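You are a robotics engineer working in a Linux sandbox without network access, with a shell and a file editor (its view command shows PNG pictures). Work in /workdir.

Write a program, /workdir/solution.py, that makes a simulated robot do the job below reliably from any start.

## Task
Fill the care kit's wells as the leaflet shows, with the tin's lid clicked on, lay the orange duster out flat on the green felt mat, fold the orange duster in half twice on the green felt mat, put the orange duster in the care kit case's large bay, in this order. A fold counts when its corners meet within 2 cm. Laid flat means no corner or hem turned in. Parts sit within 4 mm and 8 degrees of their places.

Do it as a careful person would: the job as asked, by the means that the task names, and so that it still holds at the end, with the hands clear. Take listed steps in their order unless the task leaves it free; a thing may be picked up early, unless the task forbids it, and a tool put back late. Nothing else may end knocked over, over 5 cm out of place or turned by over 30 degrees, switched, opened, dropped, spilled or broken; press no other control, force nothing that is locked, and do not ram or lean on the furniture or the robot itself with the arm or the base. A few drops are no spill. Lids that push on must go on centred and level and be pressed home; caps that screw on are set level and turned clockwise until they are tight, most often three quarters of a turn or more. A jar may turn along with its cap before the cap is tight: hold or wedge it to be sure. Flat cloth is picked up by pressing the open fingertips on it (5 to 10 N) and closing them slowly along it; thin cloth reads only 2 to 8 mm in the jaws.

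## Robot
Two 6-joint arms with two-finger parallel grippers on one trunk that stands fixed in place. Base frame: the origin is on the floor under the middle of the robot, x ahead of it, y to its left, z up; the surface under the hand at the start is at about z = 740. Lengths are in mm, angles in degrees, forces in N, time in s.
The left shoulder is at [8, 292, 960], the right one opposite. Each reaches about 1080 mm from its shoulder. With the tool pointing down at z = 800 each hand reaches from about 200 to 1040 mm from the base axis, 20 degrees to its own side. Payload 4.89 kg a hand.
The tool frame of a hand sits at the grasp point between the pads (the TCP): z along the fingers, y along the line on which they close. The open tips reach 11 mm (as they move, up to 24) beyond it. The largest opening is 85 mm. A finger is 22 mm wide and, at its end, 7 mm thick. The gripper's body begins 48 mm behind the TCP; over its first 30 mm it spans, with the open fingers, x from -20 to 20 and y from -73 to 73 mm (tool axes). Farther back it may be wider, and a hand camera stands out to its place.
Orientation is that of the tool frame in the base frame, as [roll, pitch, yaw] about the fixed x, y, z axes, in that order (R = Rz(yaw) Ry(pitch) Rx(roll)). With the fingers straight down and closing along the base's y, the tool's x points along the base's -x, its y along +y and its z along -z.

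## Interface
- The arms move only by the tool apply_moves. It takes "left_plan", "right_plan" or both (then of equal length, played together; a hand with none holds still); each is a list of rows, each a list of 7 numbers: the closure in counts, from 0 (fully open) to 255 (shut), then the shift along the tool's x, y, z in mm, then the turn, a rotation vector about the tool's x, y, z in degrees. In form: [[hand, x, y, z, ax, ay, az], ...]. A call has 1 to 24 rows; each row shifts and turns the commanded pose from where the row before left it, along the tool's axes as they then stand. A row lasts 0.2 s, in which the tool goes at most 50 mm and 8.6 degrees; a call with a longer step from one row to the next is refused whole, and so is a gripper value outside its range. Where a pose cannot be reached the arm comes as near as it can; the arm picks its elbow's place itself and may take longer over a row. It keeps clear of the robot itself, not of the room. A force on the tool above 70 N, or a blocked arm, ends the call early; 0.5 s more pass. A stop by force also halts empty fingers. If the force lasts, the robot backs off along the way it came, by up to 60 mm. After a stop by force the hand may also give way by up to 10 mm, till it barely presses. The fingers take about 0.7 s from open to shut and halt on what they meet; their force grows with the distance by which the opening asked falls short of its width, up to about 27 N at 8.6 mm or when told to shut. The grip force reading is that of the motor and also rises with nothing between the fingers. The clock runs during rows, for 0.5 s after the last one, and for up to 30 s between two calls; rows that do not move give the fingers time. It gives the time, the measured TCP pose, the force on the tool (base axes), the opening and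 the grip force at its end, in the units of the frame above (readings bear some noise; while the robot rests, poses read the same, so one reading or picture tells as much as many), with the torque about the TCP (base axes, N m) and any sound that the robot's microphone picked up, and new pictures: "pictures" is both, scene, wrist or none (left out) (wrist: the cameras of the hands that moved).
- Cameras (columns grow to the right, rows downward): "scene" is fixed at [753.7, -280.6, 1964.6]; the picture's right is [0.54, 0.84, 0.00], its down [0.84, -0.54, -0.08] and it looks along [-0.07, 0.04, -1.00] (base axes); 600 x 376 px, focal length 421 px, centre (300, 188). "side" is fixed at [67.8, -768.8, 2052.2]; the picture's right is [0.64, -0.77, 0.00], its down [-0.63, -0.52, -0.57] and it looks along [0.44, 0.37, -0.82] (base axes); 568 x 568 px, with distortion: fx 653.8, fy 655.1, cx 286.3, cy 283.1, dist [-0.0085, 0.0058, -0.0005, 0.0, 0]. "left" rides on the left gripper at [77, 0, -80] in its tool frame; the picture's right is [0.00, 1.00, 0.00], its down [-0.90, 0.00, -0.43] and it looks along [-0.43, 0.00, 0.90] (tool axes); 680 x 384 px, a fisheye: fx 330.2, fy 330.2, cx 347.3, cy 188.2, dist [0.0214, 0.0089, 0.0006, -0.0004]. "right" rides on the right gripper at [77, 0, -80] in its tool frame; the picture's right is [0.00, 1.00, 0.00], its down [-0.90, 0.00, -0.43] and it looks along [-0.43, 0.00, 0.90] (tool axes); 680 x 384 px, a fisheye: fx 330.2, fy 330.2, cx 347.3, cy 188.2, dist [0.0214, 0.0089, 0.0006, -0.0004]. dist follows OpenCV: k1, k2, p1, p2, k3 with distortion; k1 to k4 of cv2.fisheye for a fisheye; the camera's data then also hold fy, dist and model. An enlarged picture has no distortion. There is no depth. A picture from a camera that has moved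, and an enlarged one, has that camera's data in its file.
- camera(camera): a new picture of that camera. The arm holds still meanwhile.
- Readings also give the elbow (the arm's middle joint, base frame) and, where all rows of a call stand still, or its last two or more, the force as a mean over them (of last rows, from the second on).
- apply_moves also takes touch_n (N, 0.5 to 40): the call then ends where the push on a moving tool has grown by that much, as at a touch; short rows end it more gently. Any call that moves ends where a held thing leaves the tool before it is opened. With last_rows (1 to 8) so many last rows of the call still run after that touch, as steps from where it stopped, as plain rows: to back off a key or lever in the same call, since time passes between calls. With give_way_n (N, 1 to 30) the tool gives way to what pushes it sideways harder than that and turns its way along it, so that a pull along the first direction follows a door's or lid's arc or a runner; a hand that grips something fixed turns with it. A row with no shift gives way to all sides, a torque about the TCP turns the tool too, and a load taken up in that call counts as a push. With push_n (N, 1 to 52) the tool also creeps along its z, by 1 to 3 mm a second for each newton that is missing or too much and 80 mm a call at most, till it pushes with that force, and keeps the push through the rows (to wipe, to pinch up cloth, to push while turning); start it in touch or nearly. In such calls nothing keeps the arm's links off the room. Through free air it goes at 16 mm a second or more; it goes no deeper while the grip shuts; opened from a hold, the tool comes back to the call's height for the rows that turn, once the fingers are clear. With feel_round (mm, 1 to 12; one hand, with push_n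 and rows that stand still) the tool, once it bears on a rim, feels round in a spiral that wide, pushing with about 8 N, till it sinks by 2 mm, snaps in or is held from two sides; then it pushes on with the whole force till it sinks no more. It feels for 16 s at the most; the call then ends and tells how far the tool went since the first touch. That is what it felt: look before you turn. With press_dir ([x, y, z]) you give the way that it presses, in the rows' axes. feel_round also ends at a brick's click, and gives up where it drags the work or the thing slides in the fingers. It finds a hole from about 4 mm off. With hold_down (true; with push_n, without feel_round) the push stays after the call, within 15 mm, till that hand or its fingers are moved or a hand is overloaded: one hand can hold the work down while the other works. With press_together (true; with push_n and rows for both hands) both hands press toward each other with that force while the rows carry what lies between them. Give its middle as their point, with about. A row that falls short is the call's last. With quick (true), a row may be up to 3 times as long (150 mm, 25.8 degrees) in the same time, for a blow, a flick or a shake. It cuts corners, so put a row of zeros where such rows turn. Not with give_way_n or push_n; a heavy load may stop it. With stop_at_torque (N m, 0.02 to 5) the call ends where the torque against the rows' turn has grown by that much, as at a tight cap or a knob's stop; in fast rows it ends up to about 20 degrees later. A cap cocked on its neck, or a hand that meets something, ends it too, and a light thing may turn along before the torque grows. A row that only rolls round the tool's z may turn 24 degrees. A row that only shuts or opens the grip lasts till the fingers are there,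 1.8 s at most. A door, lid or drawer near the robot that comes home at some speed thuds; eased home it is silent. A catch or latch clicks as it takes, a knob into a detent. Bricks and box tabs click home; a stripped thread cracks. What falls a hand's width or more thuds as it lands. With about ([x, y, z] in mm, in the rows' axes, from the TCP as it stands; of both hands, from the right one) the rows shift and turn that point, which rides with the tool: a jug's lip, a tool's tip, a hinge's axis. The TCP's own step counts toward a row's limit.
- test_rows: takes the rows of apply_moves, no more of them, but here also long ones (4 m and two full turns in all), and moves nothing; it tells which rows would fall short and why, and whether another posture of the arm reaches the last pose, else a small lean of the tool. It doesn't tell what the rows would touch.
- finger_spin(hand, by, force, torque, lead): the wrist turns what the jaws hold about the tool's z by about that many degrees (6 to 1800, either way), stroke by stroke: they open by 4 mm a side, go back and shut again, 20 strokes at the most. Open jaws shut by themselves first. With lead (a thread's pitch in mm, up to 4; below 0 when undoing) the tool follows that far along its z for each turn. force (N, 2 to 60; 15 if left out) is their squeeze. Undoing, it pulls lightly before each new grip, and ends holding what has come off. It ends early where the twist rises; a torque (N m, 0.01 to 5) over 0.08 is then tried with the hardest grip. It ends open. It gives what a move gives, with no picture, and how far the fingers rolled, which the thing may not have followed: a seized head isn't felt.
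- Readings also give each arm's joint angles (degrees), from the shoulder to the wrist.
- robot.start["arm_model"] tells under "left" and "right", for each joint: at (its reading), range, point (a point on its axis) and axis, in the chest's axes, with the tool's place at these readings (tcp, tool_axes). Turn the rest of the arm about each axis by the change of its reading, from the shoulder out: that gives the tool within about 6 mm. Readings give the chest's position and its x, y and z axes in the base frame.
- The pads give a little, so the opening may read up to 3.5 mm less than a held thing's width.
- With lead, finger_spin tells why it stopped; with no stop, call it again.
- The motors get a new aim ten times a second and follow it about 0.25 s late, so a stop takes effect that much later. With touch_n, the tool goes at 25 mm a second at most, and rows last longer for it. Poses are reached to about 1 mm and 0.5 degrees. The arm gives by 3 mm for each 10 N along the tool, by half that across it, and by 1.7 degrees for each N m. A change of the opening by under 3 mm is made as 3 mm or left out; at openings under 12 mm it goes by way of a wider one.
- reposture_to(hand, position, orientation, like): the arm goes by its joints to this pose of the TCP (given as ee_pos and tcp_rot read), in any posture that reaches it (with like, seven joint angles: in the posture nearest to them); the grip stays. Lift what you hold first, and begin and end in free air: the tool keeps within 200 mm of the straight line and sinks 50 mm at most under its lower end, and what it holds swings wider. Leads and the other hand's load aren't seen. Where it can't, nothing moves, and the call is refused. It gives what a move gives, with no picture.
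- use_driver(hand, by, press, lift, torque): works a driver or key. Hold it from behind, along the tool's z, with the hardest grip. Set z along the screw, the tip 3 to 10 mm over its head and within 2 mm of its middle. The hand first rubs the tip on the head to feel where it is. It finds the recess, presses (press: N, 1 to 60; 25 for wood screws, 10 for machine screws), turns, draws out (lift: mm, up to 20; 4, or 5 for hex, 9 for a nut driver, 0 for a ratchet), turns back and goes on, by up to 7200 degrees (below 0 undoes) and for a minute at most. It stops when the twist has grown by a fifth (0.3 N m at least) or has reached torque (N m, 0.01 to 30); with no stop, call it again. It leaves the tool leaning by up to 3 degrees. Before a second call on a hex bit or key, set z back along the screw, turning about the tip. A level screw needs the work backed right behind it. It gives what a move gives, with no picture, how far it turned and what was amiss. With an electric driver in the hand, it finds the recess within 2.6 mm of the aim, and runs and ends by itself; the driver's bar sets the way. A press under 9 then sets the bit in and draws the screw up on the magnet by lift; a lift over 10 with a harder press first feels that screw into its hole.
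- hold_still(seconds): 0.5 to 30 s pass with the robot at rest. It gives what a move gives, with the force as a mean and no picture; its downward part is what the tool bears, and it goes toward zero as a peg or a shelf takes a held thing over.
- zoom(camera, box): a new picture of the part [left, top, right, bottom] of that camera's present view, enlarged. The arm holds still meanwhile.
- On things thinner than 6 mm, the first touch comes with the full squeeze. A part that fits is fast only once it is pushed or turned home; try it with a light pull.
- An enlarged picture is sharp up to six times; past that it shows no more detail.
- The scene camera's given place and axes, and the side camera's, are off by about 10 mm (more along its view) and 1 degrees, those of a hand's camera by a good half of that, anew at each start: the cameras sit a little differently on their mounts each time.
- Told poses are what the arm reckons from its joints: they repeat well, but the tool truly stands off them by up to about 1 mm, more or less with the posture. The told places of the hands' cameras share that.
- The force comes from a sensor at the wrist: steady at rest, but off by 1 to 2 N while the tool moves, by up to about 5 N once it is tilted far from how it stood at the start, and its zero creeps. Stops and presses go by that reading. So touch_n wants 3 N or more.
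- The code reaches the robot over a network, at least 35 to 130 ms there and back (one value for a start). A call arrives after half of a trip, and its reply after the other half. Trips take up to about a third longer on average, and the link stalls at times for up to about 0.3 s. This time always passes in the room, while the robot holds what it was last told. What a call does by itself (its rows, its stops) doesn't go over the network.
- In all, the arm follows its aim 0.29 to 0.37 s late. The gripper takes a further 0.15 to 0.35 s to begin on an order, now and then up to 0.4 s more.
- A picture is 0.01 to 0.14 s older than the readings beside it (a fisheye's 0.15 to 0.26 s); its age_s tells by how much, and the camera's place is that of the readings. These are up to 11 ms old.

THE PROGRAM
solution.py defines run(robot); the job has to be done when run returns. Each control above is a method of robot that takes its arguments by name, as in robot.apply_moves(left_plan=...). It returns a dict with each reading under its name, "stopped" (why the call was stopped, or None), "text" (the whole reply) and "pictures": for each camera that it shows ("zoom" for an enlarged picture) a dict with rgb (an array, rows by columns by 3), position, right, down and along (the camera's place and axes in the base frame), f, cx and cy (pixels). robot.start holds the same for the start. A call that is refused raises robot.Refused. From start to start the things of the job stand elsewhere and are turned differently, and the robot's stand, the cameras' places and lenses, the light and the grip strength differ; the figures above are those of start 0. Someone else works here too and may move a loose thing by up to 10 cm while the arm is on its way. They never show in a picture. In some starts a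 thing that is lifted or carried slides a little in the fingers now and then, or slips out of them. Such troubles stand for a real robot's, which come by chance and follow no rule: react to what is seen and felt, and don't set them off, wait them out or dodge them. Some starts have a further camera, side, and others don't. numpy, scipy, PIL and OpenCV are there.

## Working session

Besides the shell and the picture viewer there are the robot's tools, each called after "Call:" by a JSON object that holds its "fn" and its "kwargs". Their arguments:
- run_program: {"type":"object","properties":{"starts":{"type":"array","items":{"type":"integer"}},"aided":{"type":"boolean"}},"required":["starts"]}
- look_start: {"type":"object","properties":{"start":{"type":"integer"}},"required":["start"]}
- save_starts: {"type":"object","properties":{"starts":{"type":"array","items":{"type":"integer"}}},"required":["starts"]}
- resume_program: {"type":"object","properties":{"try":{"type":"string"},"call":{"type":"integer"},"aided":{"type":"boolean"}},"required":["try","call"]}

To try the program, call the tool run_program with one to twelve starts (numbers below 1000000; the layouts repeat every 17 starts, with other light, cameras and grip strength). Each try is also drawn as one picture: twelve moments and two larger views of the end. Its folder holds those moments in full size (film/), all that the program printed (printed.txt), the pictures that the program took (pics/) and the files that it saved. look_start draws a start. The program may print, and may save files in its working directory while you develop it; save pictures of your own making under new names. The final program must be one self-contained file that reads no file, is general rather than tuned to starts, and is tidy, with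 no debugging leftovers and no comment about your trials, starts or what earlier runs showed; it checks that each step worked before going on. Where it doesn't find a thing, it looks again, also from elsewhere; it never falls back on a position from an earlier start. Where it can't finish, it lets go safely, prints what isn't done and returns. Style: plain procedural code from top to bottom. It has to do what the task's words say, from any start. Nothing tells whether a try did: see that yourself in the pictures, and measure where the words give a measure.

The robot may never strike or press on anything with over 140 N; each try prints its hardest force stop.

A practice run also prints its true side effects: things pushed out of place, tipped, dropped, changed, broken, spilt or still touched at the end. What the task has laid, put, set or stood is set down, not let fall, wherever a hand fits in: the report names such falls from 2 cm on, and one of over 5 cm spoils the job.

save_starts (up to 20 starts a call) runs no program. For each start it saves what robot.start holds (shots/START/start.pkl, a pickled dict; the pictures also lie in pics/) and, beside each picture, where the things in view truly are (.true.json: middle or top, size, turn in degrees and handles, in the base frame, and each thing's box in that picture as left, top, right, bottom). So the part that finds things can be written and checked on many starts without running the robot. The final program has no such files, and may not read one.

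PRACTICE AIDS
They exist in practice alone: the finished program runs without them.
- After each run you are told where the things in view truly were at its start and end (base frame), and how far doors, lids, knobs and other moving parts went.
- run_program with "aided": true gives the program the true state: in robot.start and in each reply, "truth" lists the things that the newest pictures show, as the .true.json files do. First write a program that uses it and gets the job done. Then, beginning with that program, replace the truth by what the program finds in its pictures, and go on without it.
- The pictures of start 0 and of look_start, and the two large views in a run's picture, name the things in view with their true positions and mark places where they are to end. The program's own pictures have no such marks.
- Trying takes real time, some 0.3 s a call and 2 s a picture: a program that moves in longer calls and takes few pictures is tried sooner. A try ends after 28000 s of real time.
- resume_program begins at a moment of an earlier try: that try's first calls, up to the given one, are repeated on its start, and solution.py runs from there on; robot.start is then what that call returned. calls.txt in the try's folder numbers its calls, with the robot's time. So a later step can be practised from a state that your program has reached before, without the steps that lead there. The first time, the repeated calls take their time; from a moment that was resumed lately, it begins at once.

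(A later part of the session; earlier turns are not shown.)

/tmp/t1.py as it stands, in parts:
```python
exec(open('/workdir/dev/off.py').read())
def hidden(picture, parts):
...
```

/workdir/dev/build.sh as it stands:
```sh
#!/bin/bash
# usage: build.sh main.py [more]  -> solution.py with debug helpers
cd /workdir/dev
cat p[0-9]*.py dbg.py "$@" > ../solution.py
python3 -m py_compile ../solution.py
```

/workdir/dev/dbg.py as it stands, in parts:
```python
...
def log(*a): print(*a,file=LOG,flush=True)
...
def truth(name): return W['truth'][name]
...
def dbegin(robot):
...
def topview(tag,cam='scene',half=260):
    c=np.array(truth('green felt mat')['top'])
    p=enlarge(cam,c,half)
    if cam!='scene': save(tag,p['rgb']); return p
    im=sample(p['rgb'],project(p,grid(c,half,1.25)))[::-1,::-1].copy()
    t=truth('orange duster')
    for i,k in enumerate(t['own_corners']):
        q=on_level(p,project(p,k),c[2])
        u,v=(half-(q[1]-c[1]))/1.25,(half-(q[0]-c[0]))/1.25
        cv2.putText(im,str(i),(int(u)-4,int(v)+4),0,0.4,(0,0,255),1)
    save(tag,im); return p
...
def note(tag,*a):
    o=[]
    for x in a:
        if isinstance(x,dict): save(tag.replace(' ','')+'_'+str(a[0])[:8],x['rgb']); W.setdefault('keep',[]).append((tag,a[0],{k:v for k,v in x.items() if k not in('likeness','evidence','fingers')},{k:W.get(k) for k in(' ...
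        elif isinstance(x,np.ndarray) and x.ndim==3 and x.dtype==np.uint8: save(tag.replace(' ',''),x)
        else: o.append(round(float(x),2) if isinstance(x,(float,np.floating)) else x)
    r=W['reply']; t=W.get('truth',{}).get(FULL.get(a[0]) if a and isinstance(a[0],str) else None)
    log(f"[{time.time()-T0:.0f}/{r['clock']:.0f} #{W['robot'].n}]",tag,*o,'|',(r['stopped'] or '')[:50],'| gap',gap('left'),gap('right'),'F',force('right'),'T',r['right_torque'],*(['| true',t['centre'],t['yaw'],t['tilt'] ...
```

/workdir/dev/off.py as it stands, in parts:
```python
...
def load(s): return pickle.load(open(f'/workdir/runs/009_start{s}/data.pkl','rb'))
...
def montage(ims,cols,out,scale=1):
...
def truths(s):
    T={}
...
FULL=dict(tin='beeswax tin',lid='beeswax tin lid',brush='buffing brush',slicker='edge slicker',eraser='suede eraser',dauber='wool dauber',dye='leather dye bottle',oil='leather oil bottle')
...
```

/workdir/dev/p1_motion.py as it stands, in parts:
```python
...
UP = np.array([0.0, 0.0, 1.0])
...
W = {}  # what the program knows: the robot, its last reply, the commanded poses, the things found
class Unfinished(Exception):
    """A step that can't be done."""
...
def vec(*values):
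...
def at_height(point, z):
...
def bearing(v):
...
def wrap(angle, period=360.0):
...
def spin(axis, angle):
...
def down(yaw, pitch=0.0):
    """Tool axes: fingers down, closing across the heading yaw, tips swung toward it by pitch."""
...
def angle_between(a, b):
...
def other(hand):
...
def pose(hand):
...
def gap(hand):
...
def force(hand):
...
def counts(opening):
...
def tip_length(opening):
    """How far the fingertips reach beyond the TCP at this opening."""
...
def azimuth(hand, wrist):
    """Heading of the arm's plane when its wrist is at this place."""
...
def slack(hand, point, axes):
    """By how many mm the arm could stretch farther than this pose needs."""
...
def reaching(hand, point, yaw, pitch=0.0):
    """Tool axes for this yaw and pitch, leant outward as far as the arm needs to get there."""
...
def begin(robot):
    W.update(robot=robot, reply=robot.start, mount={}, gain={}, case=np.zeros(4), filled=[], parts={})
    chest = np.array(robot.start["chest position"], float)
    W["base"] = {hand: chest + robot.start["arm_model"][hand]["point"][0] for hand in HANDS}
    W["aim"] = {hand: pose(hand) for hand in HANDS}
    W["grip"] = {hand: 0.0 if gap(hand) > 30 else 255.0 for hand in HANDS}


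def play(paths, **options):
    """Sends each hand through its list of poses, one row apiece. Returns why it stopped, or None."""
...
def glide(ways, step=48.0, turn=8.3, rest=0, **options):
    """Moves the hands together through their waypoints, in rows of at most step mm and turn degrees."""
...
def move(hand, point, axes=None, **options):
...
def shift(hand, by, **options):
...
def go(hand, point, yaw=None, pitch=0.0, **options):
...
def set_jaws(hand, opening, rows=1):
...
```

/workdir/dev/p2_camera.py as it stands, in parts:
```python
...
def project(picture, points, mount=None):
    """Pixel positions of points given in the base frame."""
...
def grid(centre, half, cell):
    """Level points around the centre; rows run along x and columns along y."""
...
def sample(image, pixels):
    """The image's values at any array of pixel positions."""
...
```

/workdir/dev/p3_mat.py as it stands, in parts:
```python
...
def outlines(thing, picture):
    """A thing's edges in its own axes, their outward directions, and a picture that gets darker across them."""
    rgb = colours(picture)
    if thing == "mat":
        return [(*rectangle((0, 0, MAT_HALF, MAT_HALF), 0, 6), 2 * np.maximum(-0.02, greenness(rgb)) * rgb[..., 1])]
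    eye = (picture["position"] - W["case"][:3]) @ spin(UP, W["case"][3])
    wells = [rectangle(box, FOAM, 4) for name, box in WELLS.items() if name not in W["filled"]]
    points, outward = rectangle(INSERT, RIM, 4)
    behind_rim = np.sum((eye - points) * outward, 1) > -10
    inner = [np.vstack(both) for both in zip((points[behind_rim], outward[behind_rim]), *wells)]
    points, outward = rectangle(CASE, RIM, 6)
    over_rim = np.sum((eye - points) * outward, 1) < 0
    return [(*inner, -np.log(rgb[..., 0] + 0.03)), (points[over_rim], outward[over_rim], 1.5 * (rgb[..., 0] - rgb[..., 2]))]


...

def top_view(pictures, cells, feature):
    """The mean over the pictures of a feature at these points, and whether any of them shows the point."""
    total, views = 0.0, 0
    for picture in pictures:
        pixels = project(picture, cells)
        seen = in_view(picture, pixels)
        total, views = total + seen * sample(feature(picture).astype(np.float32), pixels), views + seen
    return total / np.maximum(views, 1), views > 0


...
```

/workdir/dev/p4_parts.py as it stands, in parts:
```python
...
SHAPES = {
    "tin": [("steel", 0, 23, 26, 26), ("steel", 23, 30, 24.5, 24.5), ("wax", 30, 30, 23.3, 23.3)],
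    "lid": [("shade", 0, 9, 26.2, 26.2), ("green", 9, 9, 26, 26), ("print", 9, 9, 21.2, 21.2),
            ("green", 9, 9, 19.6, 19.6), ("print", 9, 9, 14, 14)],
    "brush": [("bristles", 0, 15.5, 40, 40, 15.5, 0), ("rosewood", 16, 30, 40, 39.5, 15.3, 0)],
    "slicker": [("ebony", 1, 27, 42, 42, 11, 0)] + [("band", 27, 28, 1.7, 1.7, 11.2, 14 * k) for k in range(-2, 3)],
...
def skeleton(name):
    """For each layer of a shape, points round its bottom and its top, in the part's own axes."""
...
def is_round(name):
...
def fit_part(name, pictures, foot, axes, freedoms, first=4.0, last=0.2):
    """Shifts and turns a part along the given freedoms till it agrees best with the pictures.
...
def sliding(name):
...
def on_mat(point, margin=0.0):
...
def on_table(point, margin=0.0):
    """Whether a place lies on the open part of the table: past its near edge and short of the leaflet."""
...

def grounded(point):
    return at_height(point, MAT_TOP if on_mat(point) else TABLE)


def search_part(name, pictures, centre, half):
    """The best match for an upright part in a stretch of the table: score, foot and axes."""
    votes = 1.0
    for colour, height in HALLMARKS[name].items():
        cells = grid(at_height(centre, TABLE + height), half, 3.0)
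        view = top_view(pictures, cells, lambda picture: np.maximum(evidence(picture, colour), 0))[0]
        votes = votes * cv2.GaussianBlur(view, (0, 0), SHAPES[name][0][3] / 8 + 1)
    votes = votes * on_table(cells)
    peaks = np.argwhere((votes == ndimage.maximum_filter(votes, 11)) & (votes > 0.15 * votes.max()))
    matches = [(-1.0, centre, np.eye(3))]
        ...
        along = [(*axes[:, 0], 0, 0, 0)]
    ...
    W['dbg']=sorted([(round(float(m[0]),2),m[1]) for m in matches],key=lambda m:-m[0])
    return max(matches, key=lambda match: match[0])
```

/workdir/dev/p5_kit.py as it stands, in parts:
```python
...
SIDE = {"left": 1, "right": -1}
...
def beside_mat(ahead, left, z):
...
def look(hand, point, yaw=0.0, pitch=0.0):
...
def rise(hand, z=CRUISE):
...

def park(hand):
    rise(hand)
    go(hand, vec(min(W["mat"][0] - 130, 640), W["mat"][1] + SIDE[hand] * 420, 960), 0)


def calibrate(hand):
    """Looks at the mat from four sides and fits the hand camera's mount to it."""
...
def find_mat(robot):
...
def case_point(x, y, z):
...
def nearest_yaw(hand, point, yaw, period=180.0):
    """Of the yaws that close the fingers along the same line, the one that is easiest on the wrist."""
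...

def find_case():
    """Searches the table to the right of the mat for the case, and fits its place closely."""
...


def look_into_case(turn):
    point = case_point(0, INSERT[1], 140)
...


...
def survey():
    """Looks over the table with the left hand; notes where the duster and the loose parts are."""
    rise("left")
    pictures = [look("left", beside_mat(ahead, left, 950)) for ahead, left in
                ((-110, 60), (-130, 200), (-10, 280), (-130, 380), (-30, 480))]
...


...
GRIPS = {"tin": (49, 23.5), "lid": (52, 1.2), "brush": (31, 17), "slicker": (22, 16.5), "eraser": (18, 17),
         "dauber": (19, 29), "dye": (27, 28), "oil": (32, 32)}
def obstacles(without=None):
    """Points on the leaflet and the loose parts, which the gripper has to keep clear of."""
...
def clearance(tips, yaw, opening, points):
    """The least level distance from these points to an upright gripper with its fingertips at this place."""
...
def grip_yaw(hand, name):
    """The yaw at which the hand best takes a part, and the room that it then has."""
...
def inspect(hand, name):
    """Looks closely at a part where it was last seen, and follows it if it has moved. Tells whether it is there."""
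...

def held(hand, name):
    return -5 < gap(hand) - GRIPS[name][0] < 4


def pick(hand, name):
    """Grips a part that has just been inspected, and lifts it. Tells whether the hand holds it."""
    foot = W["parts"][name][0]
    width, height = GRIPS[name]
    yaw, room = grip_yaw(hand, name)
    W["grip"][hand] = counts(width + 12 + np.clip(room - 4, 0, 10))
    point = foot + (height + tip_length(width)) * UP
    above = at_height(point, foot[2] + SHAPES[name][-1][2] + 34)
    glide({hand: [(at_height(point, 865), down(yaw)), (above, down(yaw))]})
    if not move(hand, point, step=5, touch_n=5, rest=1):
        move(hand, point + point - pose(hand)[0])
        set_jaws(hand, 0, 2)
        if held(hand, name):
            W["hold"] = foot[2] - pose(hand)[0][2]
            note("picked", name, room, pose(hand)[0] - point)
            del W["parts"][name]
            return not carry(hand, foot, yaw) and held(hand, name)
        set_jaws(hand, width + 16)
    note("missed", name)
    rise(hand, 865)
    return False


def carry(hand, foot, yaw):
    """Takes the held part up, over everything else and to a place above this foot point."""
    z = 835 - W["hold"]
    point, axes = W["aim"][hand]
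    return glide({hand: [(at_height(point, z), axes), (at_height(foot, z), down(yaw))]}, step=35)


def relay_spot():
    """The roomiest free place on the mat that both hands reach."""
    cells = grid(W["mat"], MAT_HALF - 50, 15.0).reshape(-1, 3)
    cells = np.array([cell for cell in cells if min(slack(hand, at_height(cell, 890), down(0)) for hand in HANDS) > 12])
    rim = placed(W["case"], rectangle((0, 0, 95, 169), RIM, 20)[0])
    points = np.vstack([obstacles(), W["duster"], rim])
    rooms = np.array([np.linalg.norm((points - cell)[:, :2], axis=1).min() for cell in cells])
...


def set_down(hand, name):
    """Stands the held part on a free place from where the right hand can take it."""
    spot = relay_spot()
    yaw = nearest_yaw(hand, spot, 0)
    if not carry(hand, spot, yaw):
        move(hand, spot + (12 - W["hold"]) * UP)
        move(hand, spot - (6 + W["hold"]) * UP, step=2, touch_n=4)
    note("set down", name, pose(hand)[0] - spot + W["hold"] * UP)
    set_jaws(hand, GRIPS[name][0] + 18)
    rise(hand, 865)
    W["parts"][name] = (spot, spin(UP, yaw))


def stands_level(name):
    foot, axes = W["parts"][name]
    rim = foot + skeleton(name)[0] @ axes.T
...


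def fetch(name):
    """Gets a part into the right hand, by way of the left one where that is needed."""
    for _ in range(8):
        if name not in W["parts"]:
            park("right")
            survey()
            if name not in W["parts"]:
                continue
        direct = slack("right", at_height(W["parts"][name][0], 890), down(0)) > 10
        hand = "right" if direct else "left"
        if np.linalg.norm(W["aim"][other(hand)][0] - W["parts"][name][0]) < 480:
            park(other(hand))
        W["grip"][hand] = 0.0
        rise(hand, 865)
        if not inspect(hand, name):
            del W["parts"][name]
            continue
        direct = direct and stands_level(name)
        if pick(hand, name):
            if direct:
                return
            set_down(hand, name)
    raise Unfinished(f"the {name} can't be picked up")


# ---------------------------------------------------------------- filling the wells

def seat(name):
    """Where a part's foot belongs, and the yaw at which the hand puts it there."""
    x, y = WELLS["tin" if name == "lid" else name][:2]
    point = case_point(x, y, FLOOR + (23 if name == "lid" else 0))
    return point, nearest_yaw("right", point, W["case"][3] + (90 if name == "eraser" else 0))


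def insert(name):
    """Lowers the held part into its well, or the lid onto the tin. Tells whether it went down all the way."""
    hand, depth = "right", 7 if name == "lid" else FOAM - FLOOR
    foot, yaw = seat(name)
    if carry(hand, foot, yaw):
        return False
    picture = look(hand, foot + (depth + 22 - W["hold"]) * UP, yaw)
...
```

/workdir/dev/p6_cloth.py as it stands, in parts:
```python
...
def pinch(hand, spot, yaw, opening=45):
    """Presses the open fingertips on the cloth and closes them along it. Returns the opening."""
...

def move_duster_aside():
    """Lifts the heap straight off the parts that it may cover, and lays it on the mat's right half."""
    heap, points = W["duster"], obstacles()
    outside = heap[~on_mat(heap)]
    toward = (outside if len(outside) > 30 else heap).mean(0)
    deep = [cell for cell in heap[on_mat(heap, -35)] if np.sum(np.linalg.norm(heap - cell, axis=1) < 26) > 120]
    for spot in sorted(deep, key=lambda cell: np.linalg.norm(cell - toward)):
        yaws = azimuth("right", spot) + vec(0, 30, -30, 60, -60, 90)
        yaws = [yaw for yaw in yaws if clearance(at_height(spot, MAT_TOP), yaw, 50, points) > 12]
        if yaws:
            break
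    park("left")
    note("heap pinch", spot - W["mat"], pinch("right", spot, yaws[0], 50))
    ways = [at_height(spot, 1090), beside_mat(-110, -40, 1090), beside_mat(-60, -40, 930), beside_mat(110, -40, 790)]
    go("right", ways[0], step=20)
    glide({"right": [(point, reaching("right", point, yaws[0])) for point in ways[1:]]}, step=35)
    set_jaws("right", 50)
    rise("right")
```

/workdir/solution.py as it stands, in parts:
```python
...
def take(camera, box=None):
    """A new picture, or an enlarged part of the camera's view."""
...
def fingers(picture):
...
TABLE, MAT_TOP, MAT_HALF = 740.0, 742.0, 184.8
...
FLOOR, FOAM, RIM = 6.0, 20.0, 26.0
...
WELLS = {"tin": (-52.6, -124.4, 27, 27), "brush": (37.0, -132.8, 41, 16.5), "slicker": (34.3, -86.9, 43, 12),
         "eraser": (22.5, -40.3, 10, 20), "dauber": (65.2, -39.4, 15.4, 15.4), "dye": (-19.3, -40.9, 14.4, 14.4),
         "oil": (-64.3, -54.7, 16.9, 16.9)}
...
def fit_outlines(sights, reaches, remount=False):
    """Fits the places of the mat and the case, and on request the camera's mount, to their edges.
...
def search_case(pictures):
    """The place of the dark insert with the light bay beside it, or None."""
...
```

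```bash
cd /workdir; sed -i 's/1.5 \* (rgb\[..., 0\] - rgb\[..., 2\]))\]/2 * np.minimum(0.2, rgb[..., 0] - rgb[..., 2]))]/' dev/p3_mat.py; python3 /tmp/t1.py | cut -c1-120 | head -16; sed -E 's/F \[[^]]*\] T \[[^]]*\]//' runs/013_start4/log.txt | cut -c1-170 | head -24; ls runs/013_start4 runs/013_start4/film | head -40; cat > /tmp/t2.py <<'E'
exec(open('/workdir/dev/off.py').read())
ims=[]
for s in range(17):
    st=pickle.load(open(f'/workdir/shots/{s}/start.pkl','rb')); T=truths(s)
    p=dict(st['pictures']['scene'],camera='scene'); m=np.array(T['green felt mat']['top'])
    im=sample(p['rgb'],project(p,grid(m+(0,60,8),(260,520),2.1)))[::-1,::-1].copy()
    for n,f in FULL.items():
        if f in T:
            c=np.array(T[f]['centre']); cv2.circle(im,(int((m[1]+580-c[1])/2.1),int((m[0]+260-c[0])/2.1)),2,(255,0,255),-1)
    cv2.putText(im,f'{s} x{m[0]:.0f} y{m[1]:.0f}',(5,20),0,0.6,(0,0,255),2); ims.append(im)
montage(ims,4,'a.png')
E
python3 /tmp/t2.py
```

```text
hover tin [ 872.52 -458.71  740.    303.73] 0.75 wells mid [ 799.34 -507.57] [-0.0, -1.0, None, 0.1]
filled tin [ 873.22 -459.    740.    303.83] 0.9 wells mid [ 800.12 -507.99] [0.6, -1.2, None, 0.5]
hover lid [ 873.06 -458.63  740.    303.7 ] 0.76 wells mid [ 799.85 -507.45] [-0.7, -0.5, None, 0.5]
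filled lid [ 874.04 -458.82  740.    303.68] 0.84 wells mid [ 800.81 -507.62] [-3.6, -2.7, None, 0.5]
hover brush [ 874.26 -459.    740.    303.71] 0.96 wells mid [ 801.05 -507.84] [0.6, None, None, 0.2]
filled brush [ 874.54 -459.37  740.    303.42] 0.96 wells mid [ 801.09 -507.85] [0.1, 3.0, None, 0.3]
hover slicker [ 874.05 -459.28  740.    303.46] 0.87 wells mid [ 800.63 -507.8 ] [0.2, None, None, 0.1]
filled slicker [ 873.38 -459.68  740.    303.4 ] 0.94 wells mid [ 799.92 -508.12] [0.2, 1.1, None, 0.3]
hover eraser [ 873.5  -458.87  740.    303.8 ] 0.81 wells mid [ 800.37 -507.82] [-0.2, None, 1.6, None]
filled eraser [ 873.49 -459.54  740.    303.44] 0.81 wells mid [ 800.05 -508.03] [-0.0, -3.8, 0.9, None]
hover dauber [ 873.3  -459.65  740.    303.38] 0.84 wells mid [ 799.82 -508.07] [-0.1, 1.2, None, 0.1]
filled dauber [ 873.54 -459.76  740.    303.42] 0.98 wells mid [ 800.09 -508.22] [-0.0, 0.5, None, 0.5]
hover dye [ 872.7  -458.99  740.    303.38] 0.72 wells mid [ 799.21 -507.41] [None, 2.0, None, 0.3]
filled dye [ 872.95 -460.34  740.    302.85] 0.75 wells mid [ 799.02 -508.08] [0.5, 1.1, None, 0.5]
hover oil [ 872.38 -459.32  740.    303.38] 0.57 wells mid [ 798.89 -507.74] [None, 3.2, None, 0.0]
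filled oil [ 871.81 -458.39  740.    303.44] 0.8 wells mid [ 798.37 -506.88] [1.4, 1.3, None, 0.1]
[72/46 #28] case 0.78 [ 861.  -543.2  740.5  326. ] [861.0, -544.0, 754.0] -34.0 |  | gap 85.3 85.3 
[97/59 #40] survey tin 0.23 [ 872.1 -459.5  740. ] |  | gap 85.3 85.3  | true [845.0, 374.0, 755.0] 59.0 0
[98/59 #40] survey lid -0.45 [759.2  12.1 740. ] |  | gap 85.3 85.3  | true [759.0, 12.0, 746.0] -176.0 3
[100/59 #40] survey brush 0.53 [827.3  98.9 740. ] |  | gap 85.3 85.3  | true [828.0, 99.0, 755.0] 3.0 0
[104/59 #40] survey slicker 0.37 [880.8 243.8 740. ] |  | gap 85.3 85.3  | true [881.0, 244.0, 754.0] 7.0 0
[105/59 #40] survey eraser 0.64 [744.5  81.2 740. ] |  | gap 85.3 85.3  | true [745.0, 81.0, 757.0] -107.0 0
[106/59 #40] survey dauber 0.42 [671.2 221.1 740. ] |  | gap 85.3 85.3  | true [672.0, 220.0, 766.0] 26.0 0
[107/59 #40] survey dye 0.37 [876.2 154.1 740. ] |  | gap 85.3 85.3  | true [876.0, 154.0, 774.0] 122.0 0
[107/59 #40] survey oil 0.3 [764.9 154.3 740. ] |  | gap 85.3 85.3  | true [765.0, 154.0, 778.0] 20.0 0
[202/84 #44] heap pinch [-120.  148.    8.] 6.0 |  | gap 85.3 6.0 
[306/109 #59] survey tin 0.23 [ 872.1 -459.5  740. ] |  | gap 85.3 50.0  | true [845.0, 374.0, 755.0] 59.0 0
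[306/109 #59] survey lid -0.14 [ 978.2 -165.4  742. ] |  | gap 85.3 50.0  | true [975.0, -164.0, 754.0] -150.0 17
[307/109 #59] survey brush 0.52 [827.3  98.9 740. ] |  | gap 85.3 50.0  | true [828.0, 99.0, 755.0] 3.0 0
[310/109 #59] survey slicker 0.36 [880.8 243.8 740. ] |  | gap 85.3 50.0  | true [881.0, 244.0, 754.0] 7.0 0
[311/109 #59] survey eraser 0.66 [745.3  81.8 740. ] |  | gap 85.3 50.0  | true [745.0, 81.0, 757.0] -107.0 0
[312/109 #59] survey dauber 0.42 [671.2 221.1 740. ] |  | gap 85.3 50.0  | true [672.0, 220.0, 766.0] 26.0 0
[312/109 #59] survey dye 0.37 [876.2 154.1 740. ] |  | gap 85.3 50.0  | true [876.0, 154.0, 774.0] 122.0 0
[313/109 #59] survey oil 0.29 [764.4 154.3 740. ] |  | gap 85.3 50.0  | true [765.0, 154.0, 778.0] 20.0 0
[327/120 #62] inspect tin -0.34 [ 832.2 -453.7  740. ] |  | gap 85.3 84.8  | true [845.0, 374.0, 755.0] 59.0 0
[356/133 #74] survey tin 0.13 [845.2 375.3 740. ] |  | gap 85.3 84.8  | true [845.0, 374.0, 755.0] 59.0 0
[356/133 #74] survey lid -0.14 [ 978.2 -165.4  742. ] |  | gap 85.3 84.8  | true [975.0, -164.0, 754.0] -150.0 17
[357/133 #74] survey brush 0.52 [827.3  98.9 740. ] |  | gap 85.3 84.8  | true [828.0, 99.0, 755.0] 3.0 0
[361/133 #74] survey slicker 0.37 [881.2 243.9 740. ] |  | gap 85.3 84.8  | true [881.0, 244.0, 754.0] 7.0 0
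[362/133 #74] survey eraser 0.66 [745.3  81.5 740. ] |  | gap 85.3 84.8  | true [745.0, 81.0, 757.0] -107.0 0
runs/013_start4:
calls.txt
d01_moved.png
d02_hover_tin.png
d03_filled_tin.png
film
film.png
keep.pkl
log.txt
pics
printed.txt
solution.py

runs/013_start4/film:
00_0s.png
01_18s.png
02_37s.png
03_57s.png
04_84s.png
05_105s.png
06_144s.png
07_169s.png
08_202s.png
09_245s.png
10_313s.png
11_361s.png
```

View /workdir/pics/a.png

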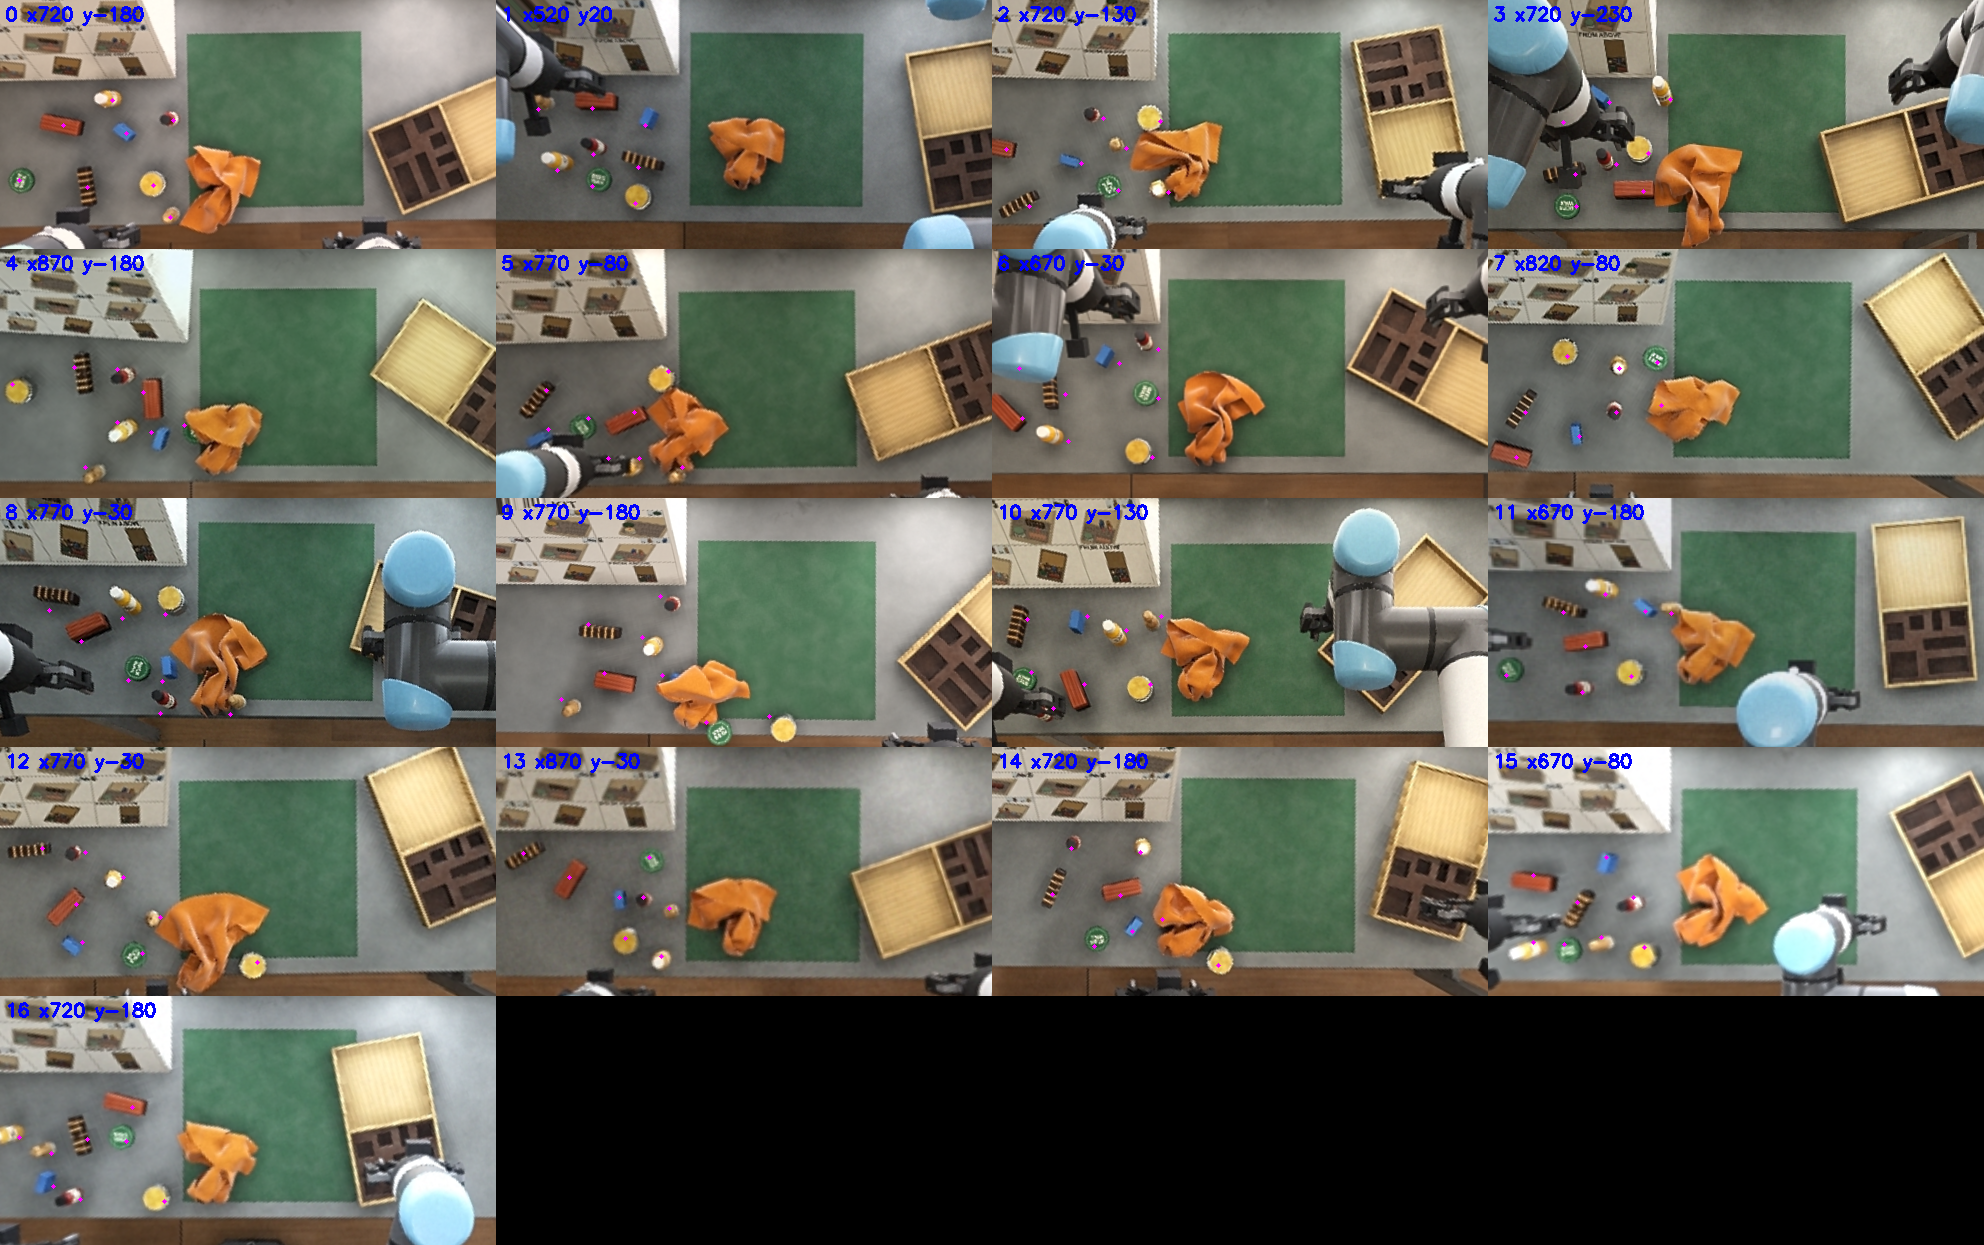

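```bash
cd /workdir/dev; python3 - <<'E'
s=open('p4_parts.py').read()
s=s.replace('''def grounded(point):''','''def in_case(point, margin=0.0):
    local = (point - W["case"][:3]) @ spin(UP, W["case"][3])
    return (np.abs(local[..., 0]) < CASE[2] + margin) & (np.abs(local[..., 1]) < CASE[3] + margin)


def grounded(point):''')
s=s.replace("votes = votes * on_table(cells)\n","votes = votes * on_table(cells) * ~in_case(cells, 5)\n")
s=s.replace('''    return max(matches, key=lambda match: match[0])''','''    return max(matches, key=lambda match: match[0] - 2 * in_case(match[1]))


def behind(picture, parts):
    """The picture with these parts (name, foot and axes of each) blanked out like the fingers."""
    mask = fingers(picture).copy()
    for name, foot, axes in parts:
        hull = cv2.convexHull(project(picture, foot + skeleton(name).reshape(-1, 3) @ axes.T).astype(np.int32))
        cv2.fillConvexPoly(mask, hull, 255)
        cv2.polylines(mask, [hull], True, 255, 15)
    return dict(picture, fingers=mask, evidence={})''')
open('p4_parts.py','w').write(s)

s=open('p5_kit.py').read()
s=s.replace('''def park(hand):
    rise(hand)
    go(hand, vec(min(W["mat"][0] - 130, 640), W["mat"][1] + SIDE[hand] * 420, 960), 0)
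''','''def park(hand, busy=None):
    """Takes a hand off to its own side, well away from the place where the other one will be busy."""
    aside = 420 if busy is None else max(420, SIDE[hand] * (busy - W["mat"])[1] + 330)
    point = vec(min(W["mat"][0] - 130, 640), W["mat"][1] + SIDE[hand] * aside, 960)
    if np.linalg.norm(point - W["aim"][hand][0]) > 10:
        rise(hand)
        go(hand, point, 0)
''')
a=s.index('def find_case():'); b=s.index('def look_into_case')
s=s[:a]+'''def fit_case(picture, holding=None):
    """Fits the case's place to a picture of the right hand. Tells whether the fit is good."""
    before = W["case"]
    parts = [(name, seat(name)[0], spin(UP, seat(name)[1])) for name in W["filled"]]
    share = fit_outlines([("case", behind(picture, parts + ([(holding, *in_hand("right"))] if holding else [])))],
                         (14, 6, 3, 2))
    note("case", share, W["case"] - before)
    return share > 0.42


def find_case(holding=None):
    """Searches the table to the right of the mat for the case, and fits its place closely."""
    pictures = []
    for ahead, left in ((-30, -340), (-110, -250), (-110, -480), (-110, 0)):
        pictures.append(look("right", beside_mat(ahead, left, 1040)))
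        place = search_case(pictures)
        if place is not None:
            W["case"] = place
            fit_case(pictures[-1], holding)
            if fit_case(look_into_case(0), holding):
                return
    raise Unfinished("the case isn't found")


'''+s[b:]
a=s.index('def held(hand'); b=s.index('def relay_spot')
s=s[:a]+'''def held(hand, name):
    return -5 < gap(hand) - GRIPS[name][0] < 4


def in_hand(hand):
    """The foot and the axes of the part that this hand holds."""
    point, axes = pose(hand)
    return point + axes @ W["hold"][0], axes @ W["hold"][1]


def hold_at(foot, yaw):
    """The pose of the hand that brings the held part upright to this foot point."""
    axes = spin(UP, yaw) @ W["hold"][1].T
    return foot - axes @ W["hold"][0], axes


def pick(hand, name):
    """Grips a part that has just been inspected, and lifts it. Tells whether the hand holds it."""
    foot, axes = W["parts"][name]
    width, height = GRIPS[name]
    yaw, room = grip_yaw(hand, name)
    W["grip"][hand] = counts(width + 12 + np.clip(room - 4, 0, 10))
    glide({hand: [(at_height(foot, 865), down(yaw)), (foot + (SHAPES[name][-1][2] + 38) * UP, down(yaw))]}, rest=1)
    score, place, axes = fit_part(name, [take(hand)], foot, axes, sliding(name), 1, 0.1)
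    note("close", name, score, place - foot, place)
    if score < 0 or np.linalg.norm(place - foot) > 4:
        return False
    point = place + (height + tip_length(width)) * UP
    if not move(hand, point, step=5, touch_n=5, rest=1):
        move(hand, point + point - pose(hand)[0])
        set_jaws(hand, 0, 2)
        if held(hand, name):
            offset = down(yaw).T @ (place - pose(hand)[0])
            W["hold"] = (offset * (1, 0, 1), down(0))
            note("picked", name, hand, room, offset)
            del W["parts"][name]
            return True
        set_jaws(hand, width + 16)
    note("missed", name)
    return False


def carry(hand, name, foot, yaw):
    """Takes the held part up, over everything else and to a place above this foot point. Tells whether it's still held."""
    point, axes = W["aim"][hand]
    goal = hold_at(at_height(foot, 835), yaw)
    stopped = glide({hand: [(at_height(point, goal[0][2]), axes), goal]}, step=35)
    if stopped or not held(hand, name):
        note("LOST", name, hand, pose(hand)[0], take(hand), W["reply"]["text"][:200])
    return not stopped and held(hand, name)


def check_hold(hand, name, picture):
    """Measures how far the held part has slid or tipped between the fingers."""
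    point, axes = pose(hand)
    freedoms = [(*axes[:, 0], 0, 0, 0), (*axes[:, 2], 0, 0, 0), (0, 0, 0, *axes[:, 1] * 2)]
    before = fit_part(name, [picture], *in_hand(hand), [], 1)[0]
    score, foot, turned = fit_part(name, [picture], *in_hand(hand), freedoms, 3)
    note("hold", name, before, score, axes.T @ (foot - point) - W["hold"][0], angle_between(turned, in_hand(hand)[1]), foot, picture)


'''+s[b:]
a=s.index('def set_down'); b=s.index('def stands_level')
s=s[:a]+'''def set_down(hand, name):
    """Stands the held part on a free place from where the right hand can take it."""
    spot = relay_spot()
    yaw = nearest_yaw(hand, spot, 0)
    if not carry(hand, name, spot, yaw):
        return
    check_hold(hand, name, take(hand))
    move(hand, *hold_at(spot + 16 * UP, yaw))
    move(hand, *hold_at(spot - 6 * UP, yaw), step=2, touch_n=4)
    note("set down", name, in_hand(hand)[0] - spot)
    set_jaws(hand, GRIPS[name][0] + 18)
    W["parts"][name] = (spot, spin(UP, yaw))


'''+s[b:]
a=s.index('def fetch'); 
s=s[:a]+'''def fetch(name):
    """Gets a part into the right hand, by way of the left one where that is needed."""
    for _ in range(8):
        if name not in W["parts"]:
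            survey()
        if name not in W["parts"] or clearance_from_duster(name) < 4:
            move_duster_aside()
            survey()
            if name not in W["parts"]:
                continue
        foot = W["parts"][name][0]
        direct = slack("right", at_height(foot, 890), down(0)) > 10
        hand = "right" if direct else "left"
        park(other(hand), foot)
        W["grip"][hand] = 0.0
        rise(hand, 865)
        if not inspect(hand, name):
            del W["parts"][name]
            continue
        direct = direct and stands_level(name)
        if pick(hand, name):
            if direct:
                return
            set_down(hand, name)
    raise Unfinished(f"the {name} can't be picked up")


def clearance_from_duster(name):
    foot, axes = W["parts"][name]
    width, height = GRIPS[name]
    yaws = np.arange(0, 360, 15) if is_round(name) else bearing(axes[:, 0]) + vec(0, 180)
    rim = foot + skeleton(name)[0] @ axes.T
    touching = np.linalg.norm((W["duster"][:, None] - rim)[..., :2], axis=2).min(initial=99)
    return min(touching, max(clearance(at_height(foot, 745), yaw, width + 12, W["duster"]) for yaw in yaws))


# ---------------------------------------------------------------- filling the wells

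def seat(name):
    """Where a part's foot belongs, and the yaw at which the hand puts it there."""
    x, y = WELLS["tin" if name == "lid" else name][:2]
    point = case_point(x, y, FLOOR + (23 if name == "lid" else 0))
    return point, nearest_yaw("right", point, W["case"][3] + (90 if name == "eraser" else 0))


def press(hand, newtons, rows=8, **options):
    play({hand: [W["aim"][hand]] * rows}, push_n=newtons, **options)
    note("pressed", newtons, W["reply"]["text"].split("clock")[0][:250])


def insert(name):
    """Lowers the held part into its well, or the lid onto the tin. Tells whether it went down all the way."""
    hand, depth = "right", 7 if name == "lid" else FOAM - FLOOR
    for _ in range(3):
        foot, yaw = seat(name)
        if not carry(hand, name, foot, yaw):
            return False
        move(hand, *hold_at(foot + (depth + 26) * UP, yaw), rest=1)
        picture = take(hand)
        check_hold(hand, name, picture)
        if not fit_case(picture, name):
            rise(hand)
            find_case(name)
        if np.linalg.norm(seat(name)[0] - foot) < 5:
            break
    foot = seat(name)[0] + W.get("bias", {}).get(name, 0)
    yaw += wrap(seat(name)[1] - yaw, 180)
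    move(hand, *hold_at(foot + (depth + 12) * UP, yaw), rest=1)
    shift(hand, (foot - in_hand(hand)[0]) * (1, 1, 0) - 7 * UP, rest=1)
    note("above", name, in_hand(hand)[0] - foot)
    shift(hand, -(depth + 10) * UP, step=2, touch_n=6)
    note("lowered", name, in_hand(hand)[0] - foot)
    if name == "lid":
        press(hand, 25, feel_round=3)
    elif in_hand(hand)[0][2] - foot[2] > 3:
        press(hand, 9, feel_round=4)
    note("ended", name, in_hand(hand)[0] - foot)
    return in_hand(hand)[0][2] - foot[2] < 3


def fill(name):
    for _ in range(3):
        fetch(name)
        done = insert(name)
        if not held("right", name):
            continue
        set_jaws("right", GRIPS[name][0] + 7)
        rise("right", 865)
        W["filled"].append(name)
        W["grip"]["right"] = 0.0
        foot, yaw = seat(name)
        picture = look("right", at_height(foot, 880), yaw)
        fit_case(picture)
        foot = seat(name)[0]
        score, place, axes = fit_part(name, [picture], foot, spin(UP, yaw), sliding(name), 2)
        note("filled", name, done, score, place - foot, picture)
        return
'''
s=s.replace('''    rise("left")
    pictures = [look("left"''','''    park("right")
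    rise("left")
    pictures = [look("left"''')
open('p5_kit.py','w').write(s)

s=open('p6_cloth.py').read()
a=s.index('def move_duster_aside')
s=s[:a]+'''def move_duster_aside():
    """Peels the heap off the parts that it may cover, and lays it on the mat's far right quarter."""
    heap, points = W["duster"], obstacles()
    outside = heap[~on_mat(heap, -10)]
    covered = (outside if len(outside) > 30 else heap).mean(0)
    inset = MAT_HALF - np.abs(heap - W["mat"])[:, :2].max(1)
    depth = np.array([np.sum(np.linalg.norm(heap - cell, axis=1) < 22) for cell in heap]) / 95
    merit = np.minimum(inset, 75) + 150 * np.minimum(depth, 0.95) - 0.3 * np.linalg.norm(heap - covered, axis=1)
    for spot in heap[np.argsort(-merit)]:
        yaws = azimuth("right", spot) + vec(0, 30, -30, 60, -60, 90)
        yaws = [yaw for yaw in yaws if clearance(at_height(spot, MAT_TOP), yaw, 50, points) > 12]
        if yaws:
            break
    park("left", spot)
    note("heap pinch", spot - W["mat"], covered - W["mat"], pinch("right", spot, yaws[0], 50))
    ways = [at_height(spot, 800), at_height(covered, 880), at_height(covered, 1090)]
    glide({"right": [(point, reaching("right", point, yaws[0])) for point in ways]}, step=20)
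    ways = [beside_mat(-110, -40, 1090), beside_mat(-60, -40, 930), beside_mat(110, -40, 790)]
    glide({"right": [(point, reaching("right", point, yaws[0])) for point in ways]}, step=35)
    set_jaws("right", 50)
    rise("right")
'''
open('p6_cloth.py','w').write(s)
s=open('dbg.py').read()
s=s.replace("tag in('survey','inspect','hover','filled')","tag in('survey','inspect','hover','filled','hold','close','LOST')")
s=s.replace("""'| gap',gap('left'),gap('right'),'F',force('right'),'T',r['right_torque'],""","""'| gap',gap('left'),gap('right'),""")
open('dbg.py','w').write(s)
E
cat > x10.py <<'E'
def run(robot):
    dbegin(robot)
    W['bias']={'eraser':vec(2,1.5,0),'dye':vec(-1.5,2,0)}
    try:
        find_mat(robot); park('right'); calibrate('left'); park('left')
        pictures=calibrate('right'); find_case()
        q=fit_outlines([('mat',p) for p in pictures]+[('case',look_into_case(t)) for t in (0,-90,90)],(7,4,2,2),True)
        note('case',q,W['case'],truth('care kit case')['centre'],truth('care kit case')['yaw'])
        for name in SHAPES: fill(name)
    except Unfinished as e: log('UNFINISHED',e)
    finally: pickle.dump(W.get('keep'),open('keep.pkl','wb'))
E
sed -i 's/filled=\[\], parts={})/filled=[], parts={}, duster=np.zeros((0, 3)))/' p1_motion.py; ./build.sh x10.py; python3 -m pyflakes ../solution.py 2>/dev/null | head
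```

```text
(no output)
```

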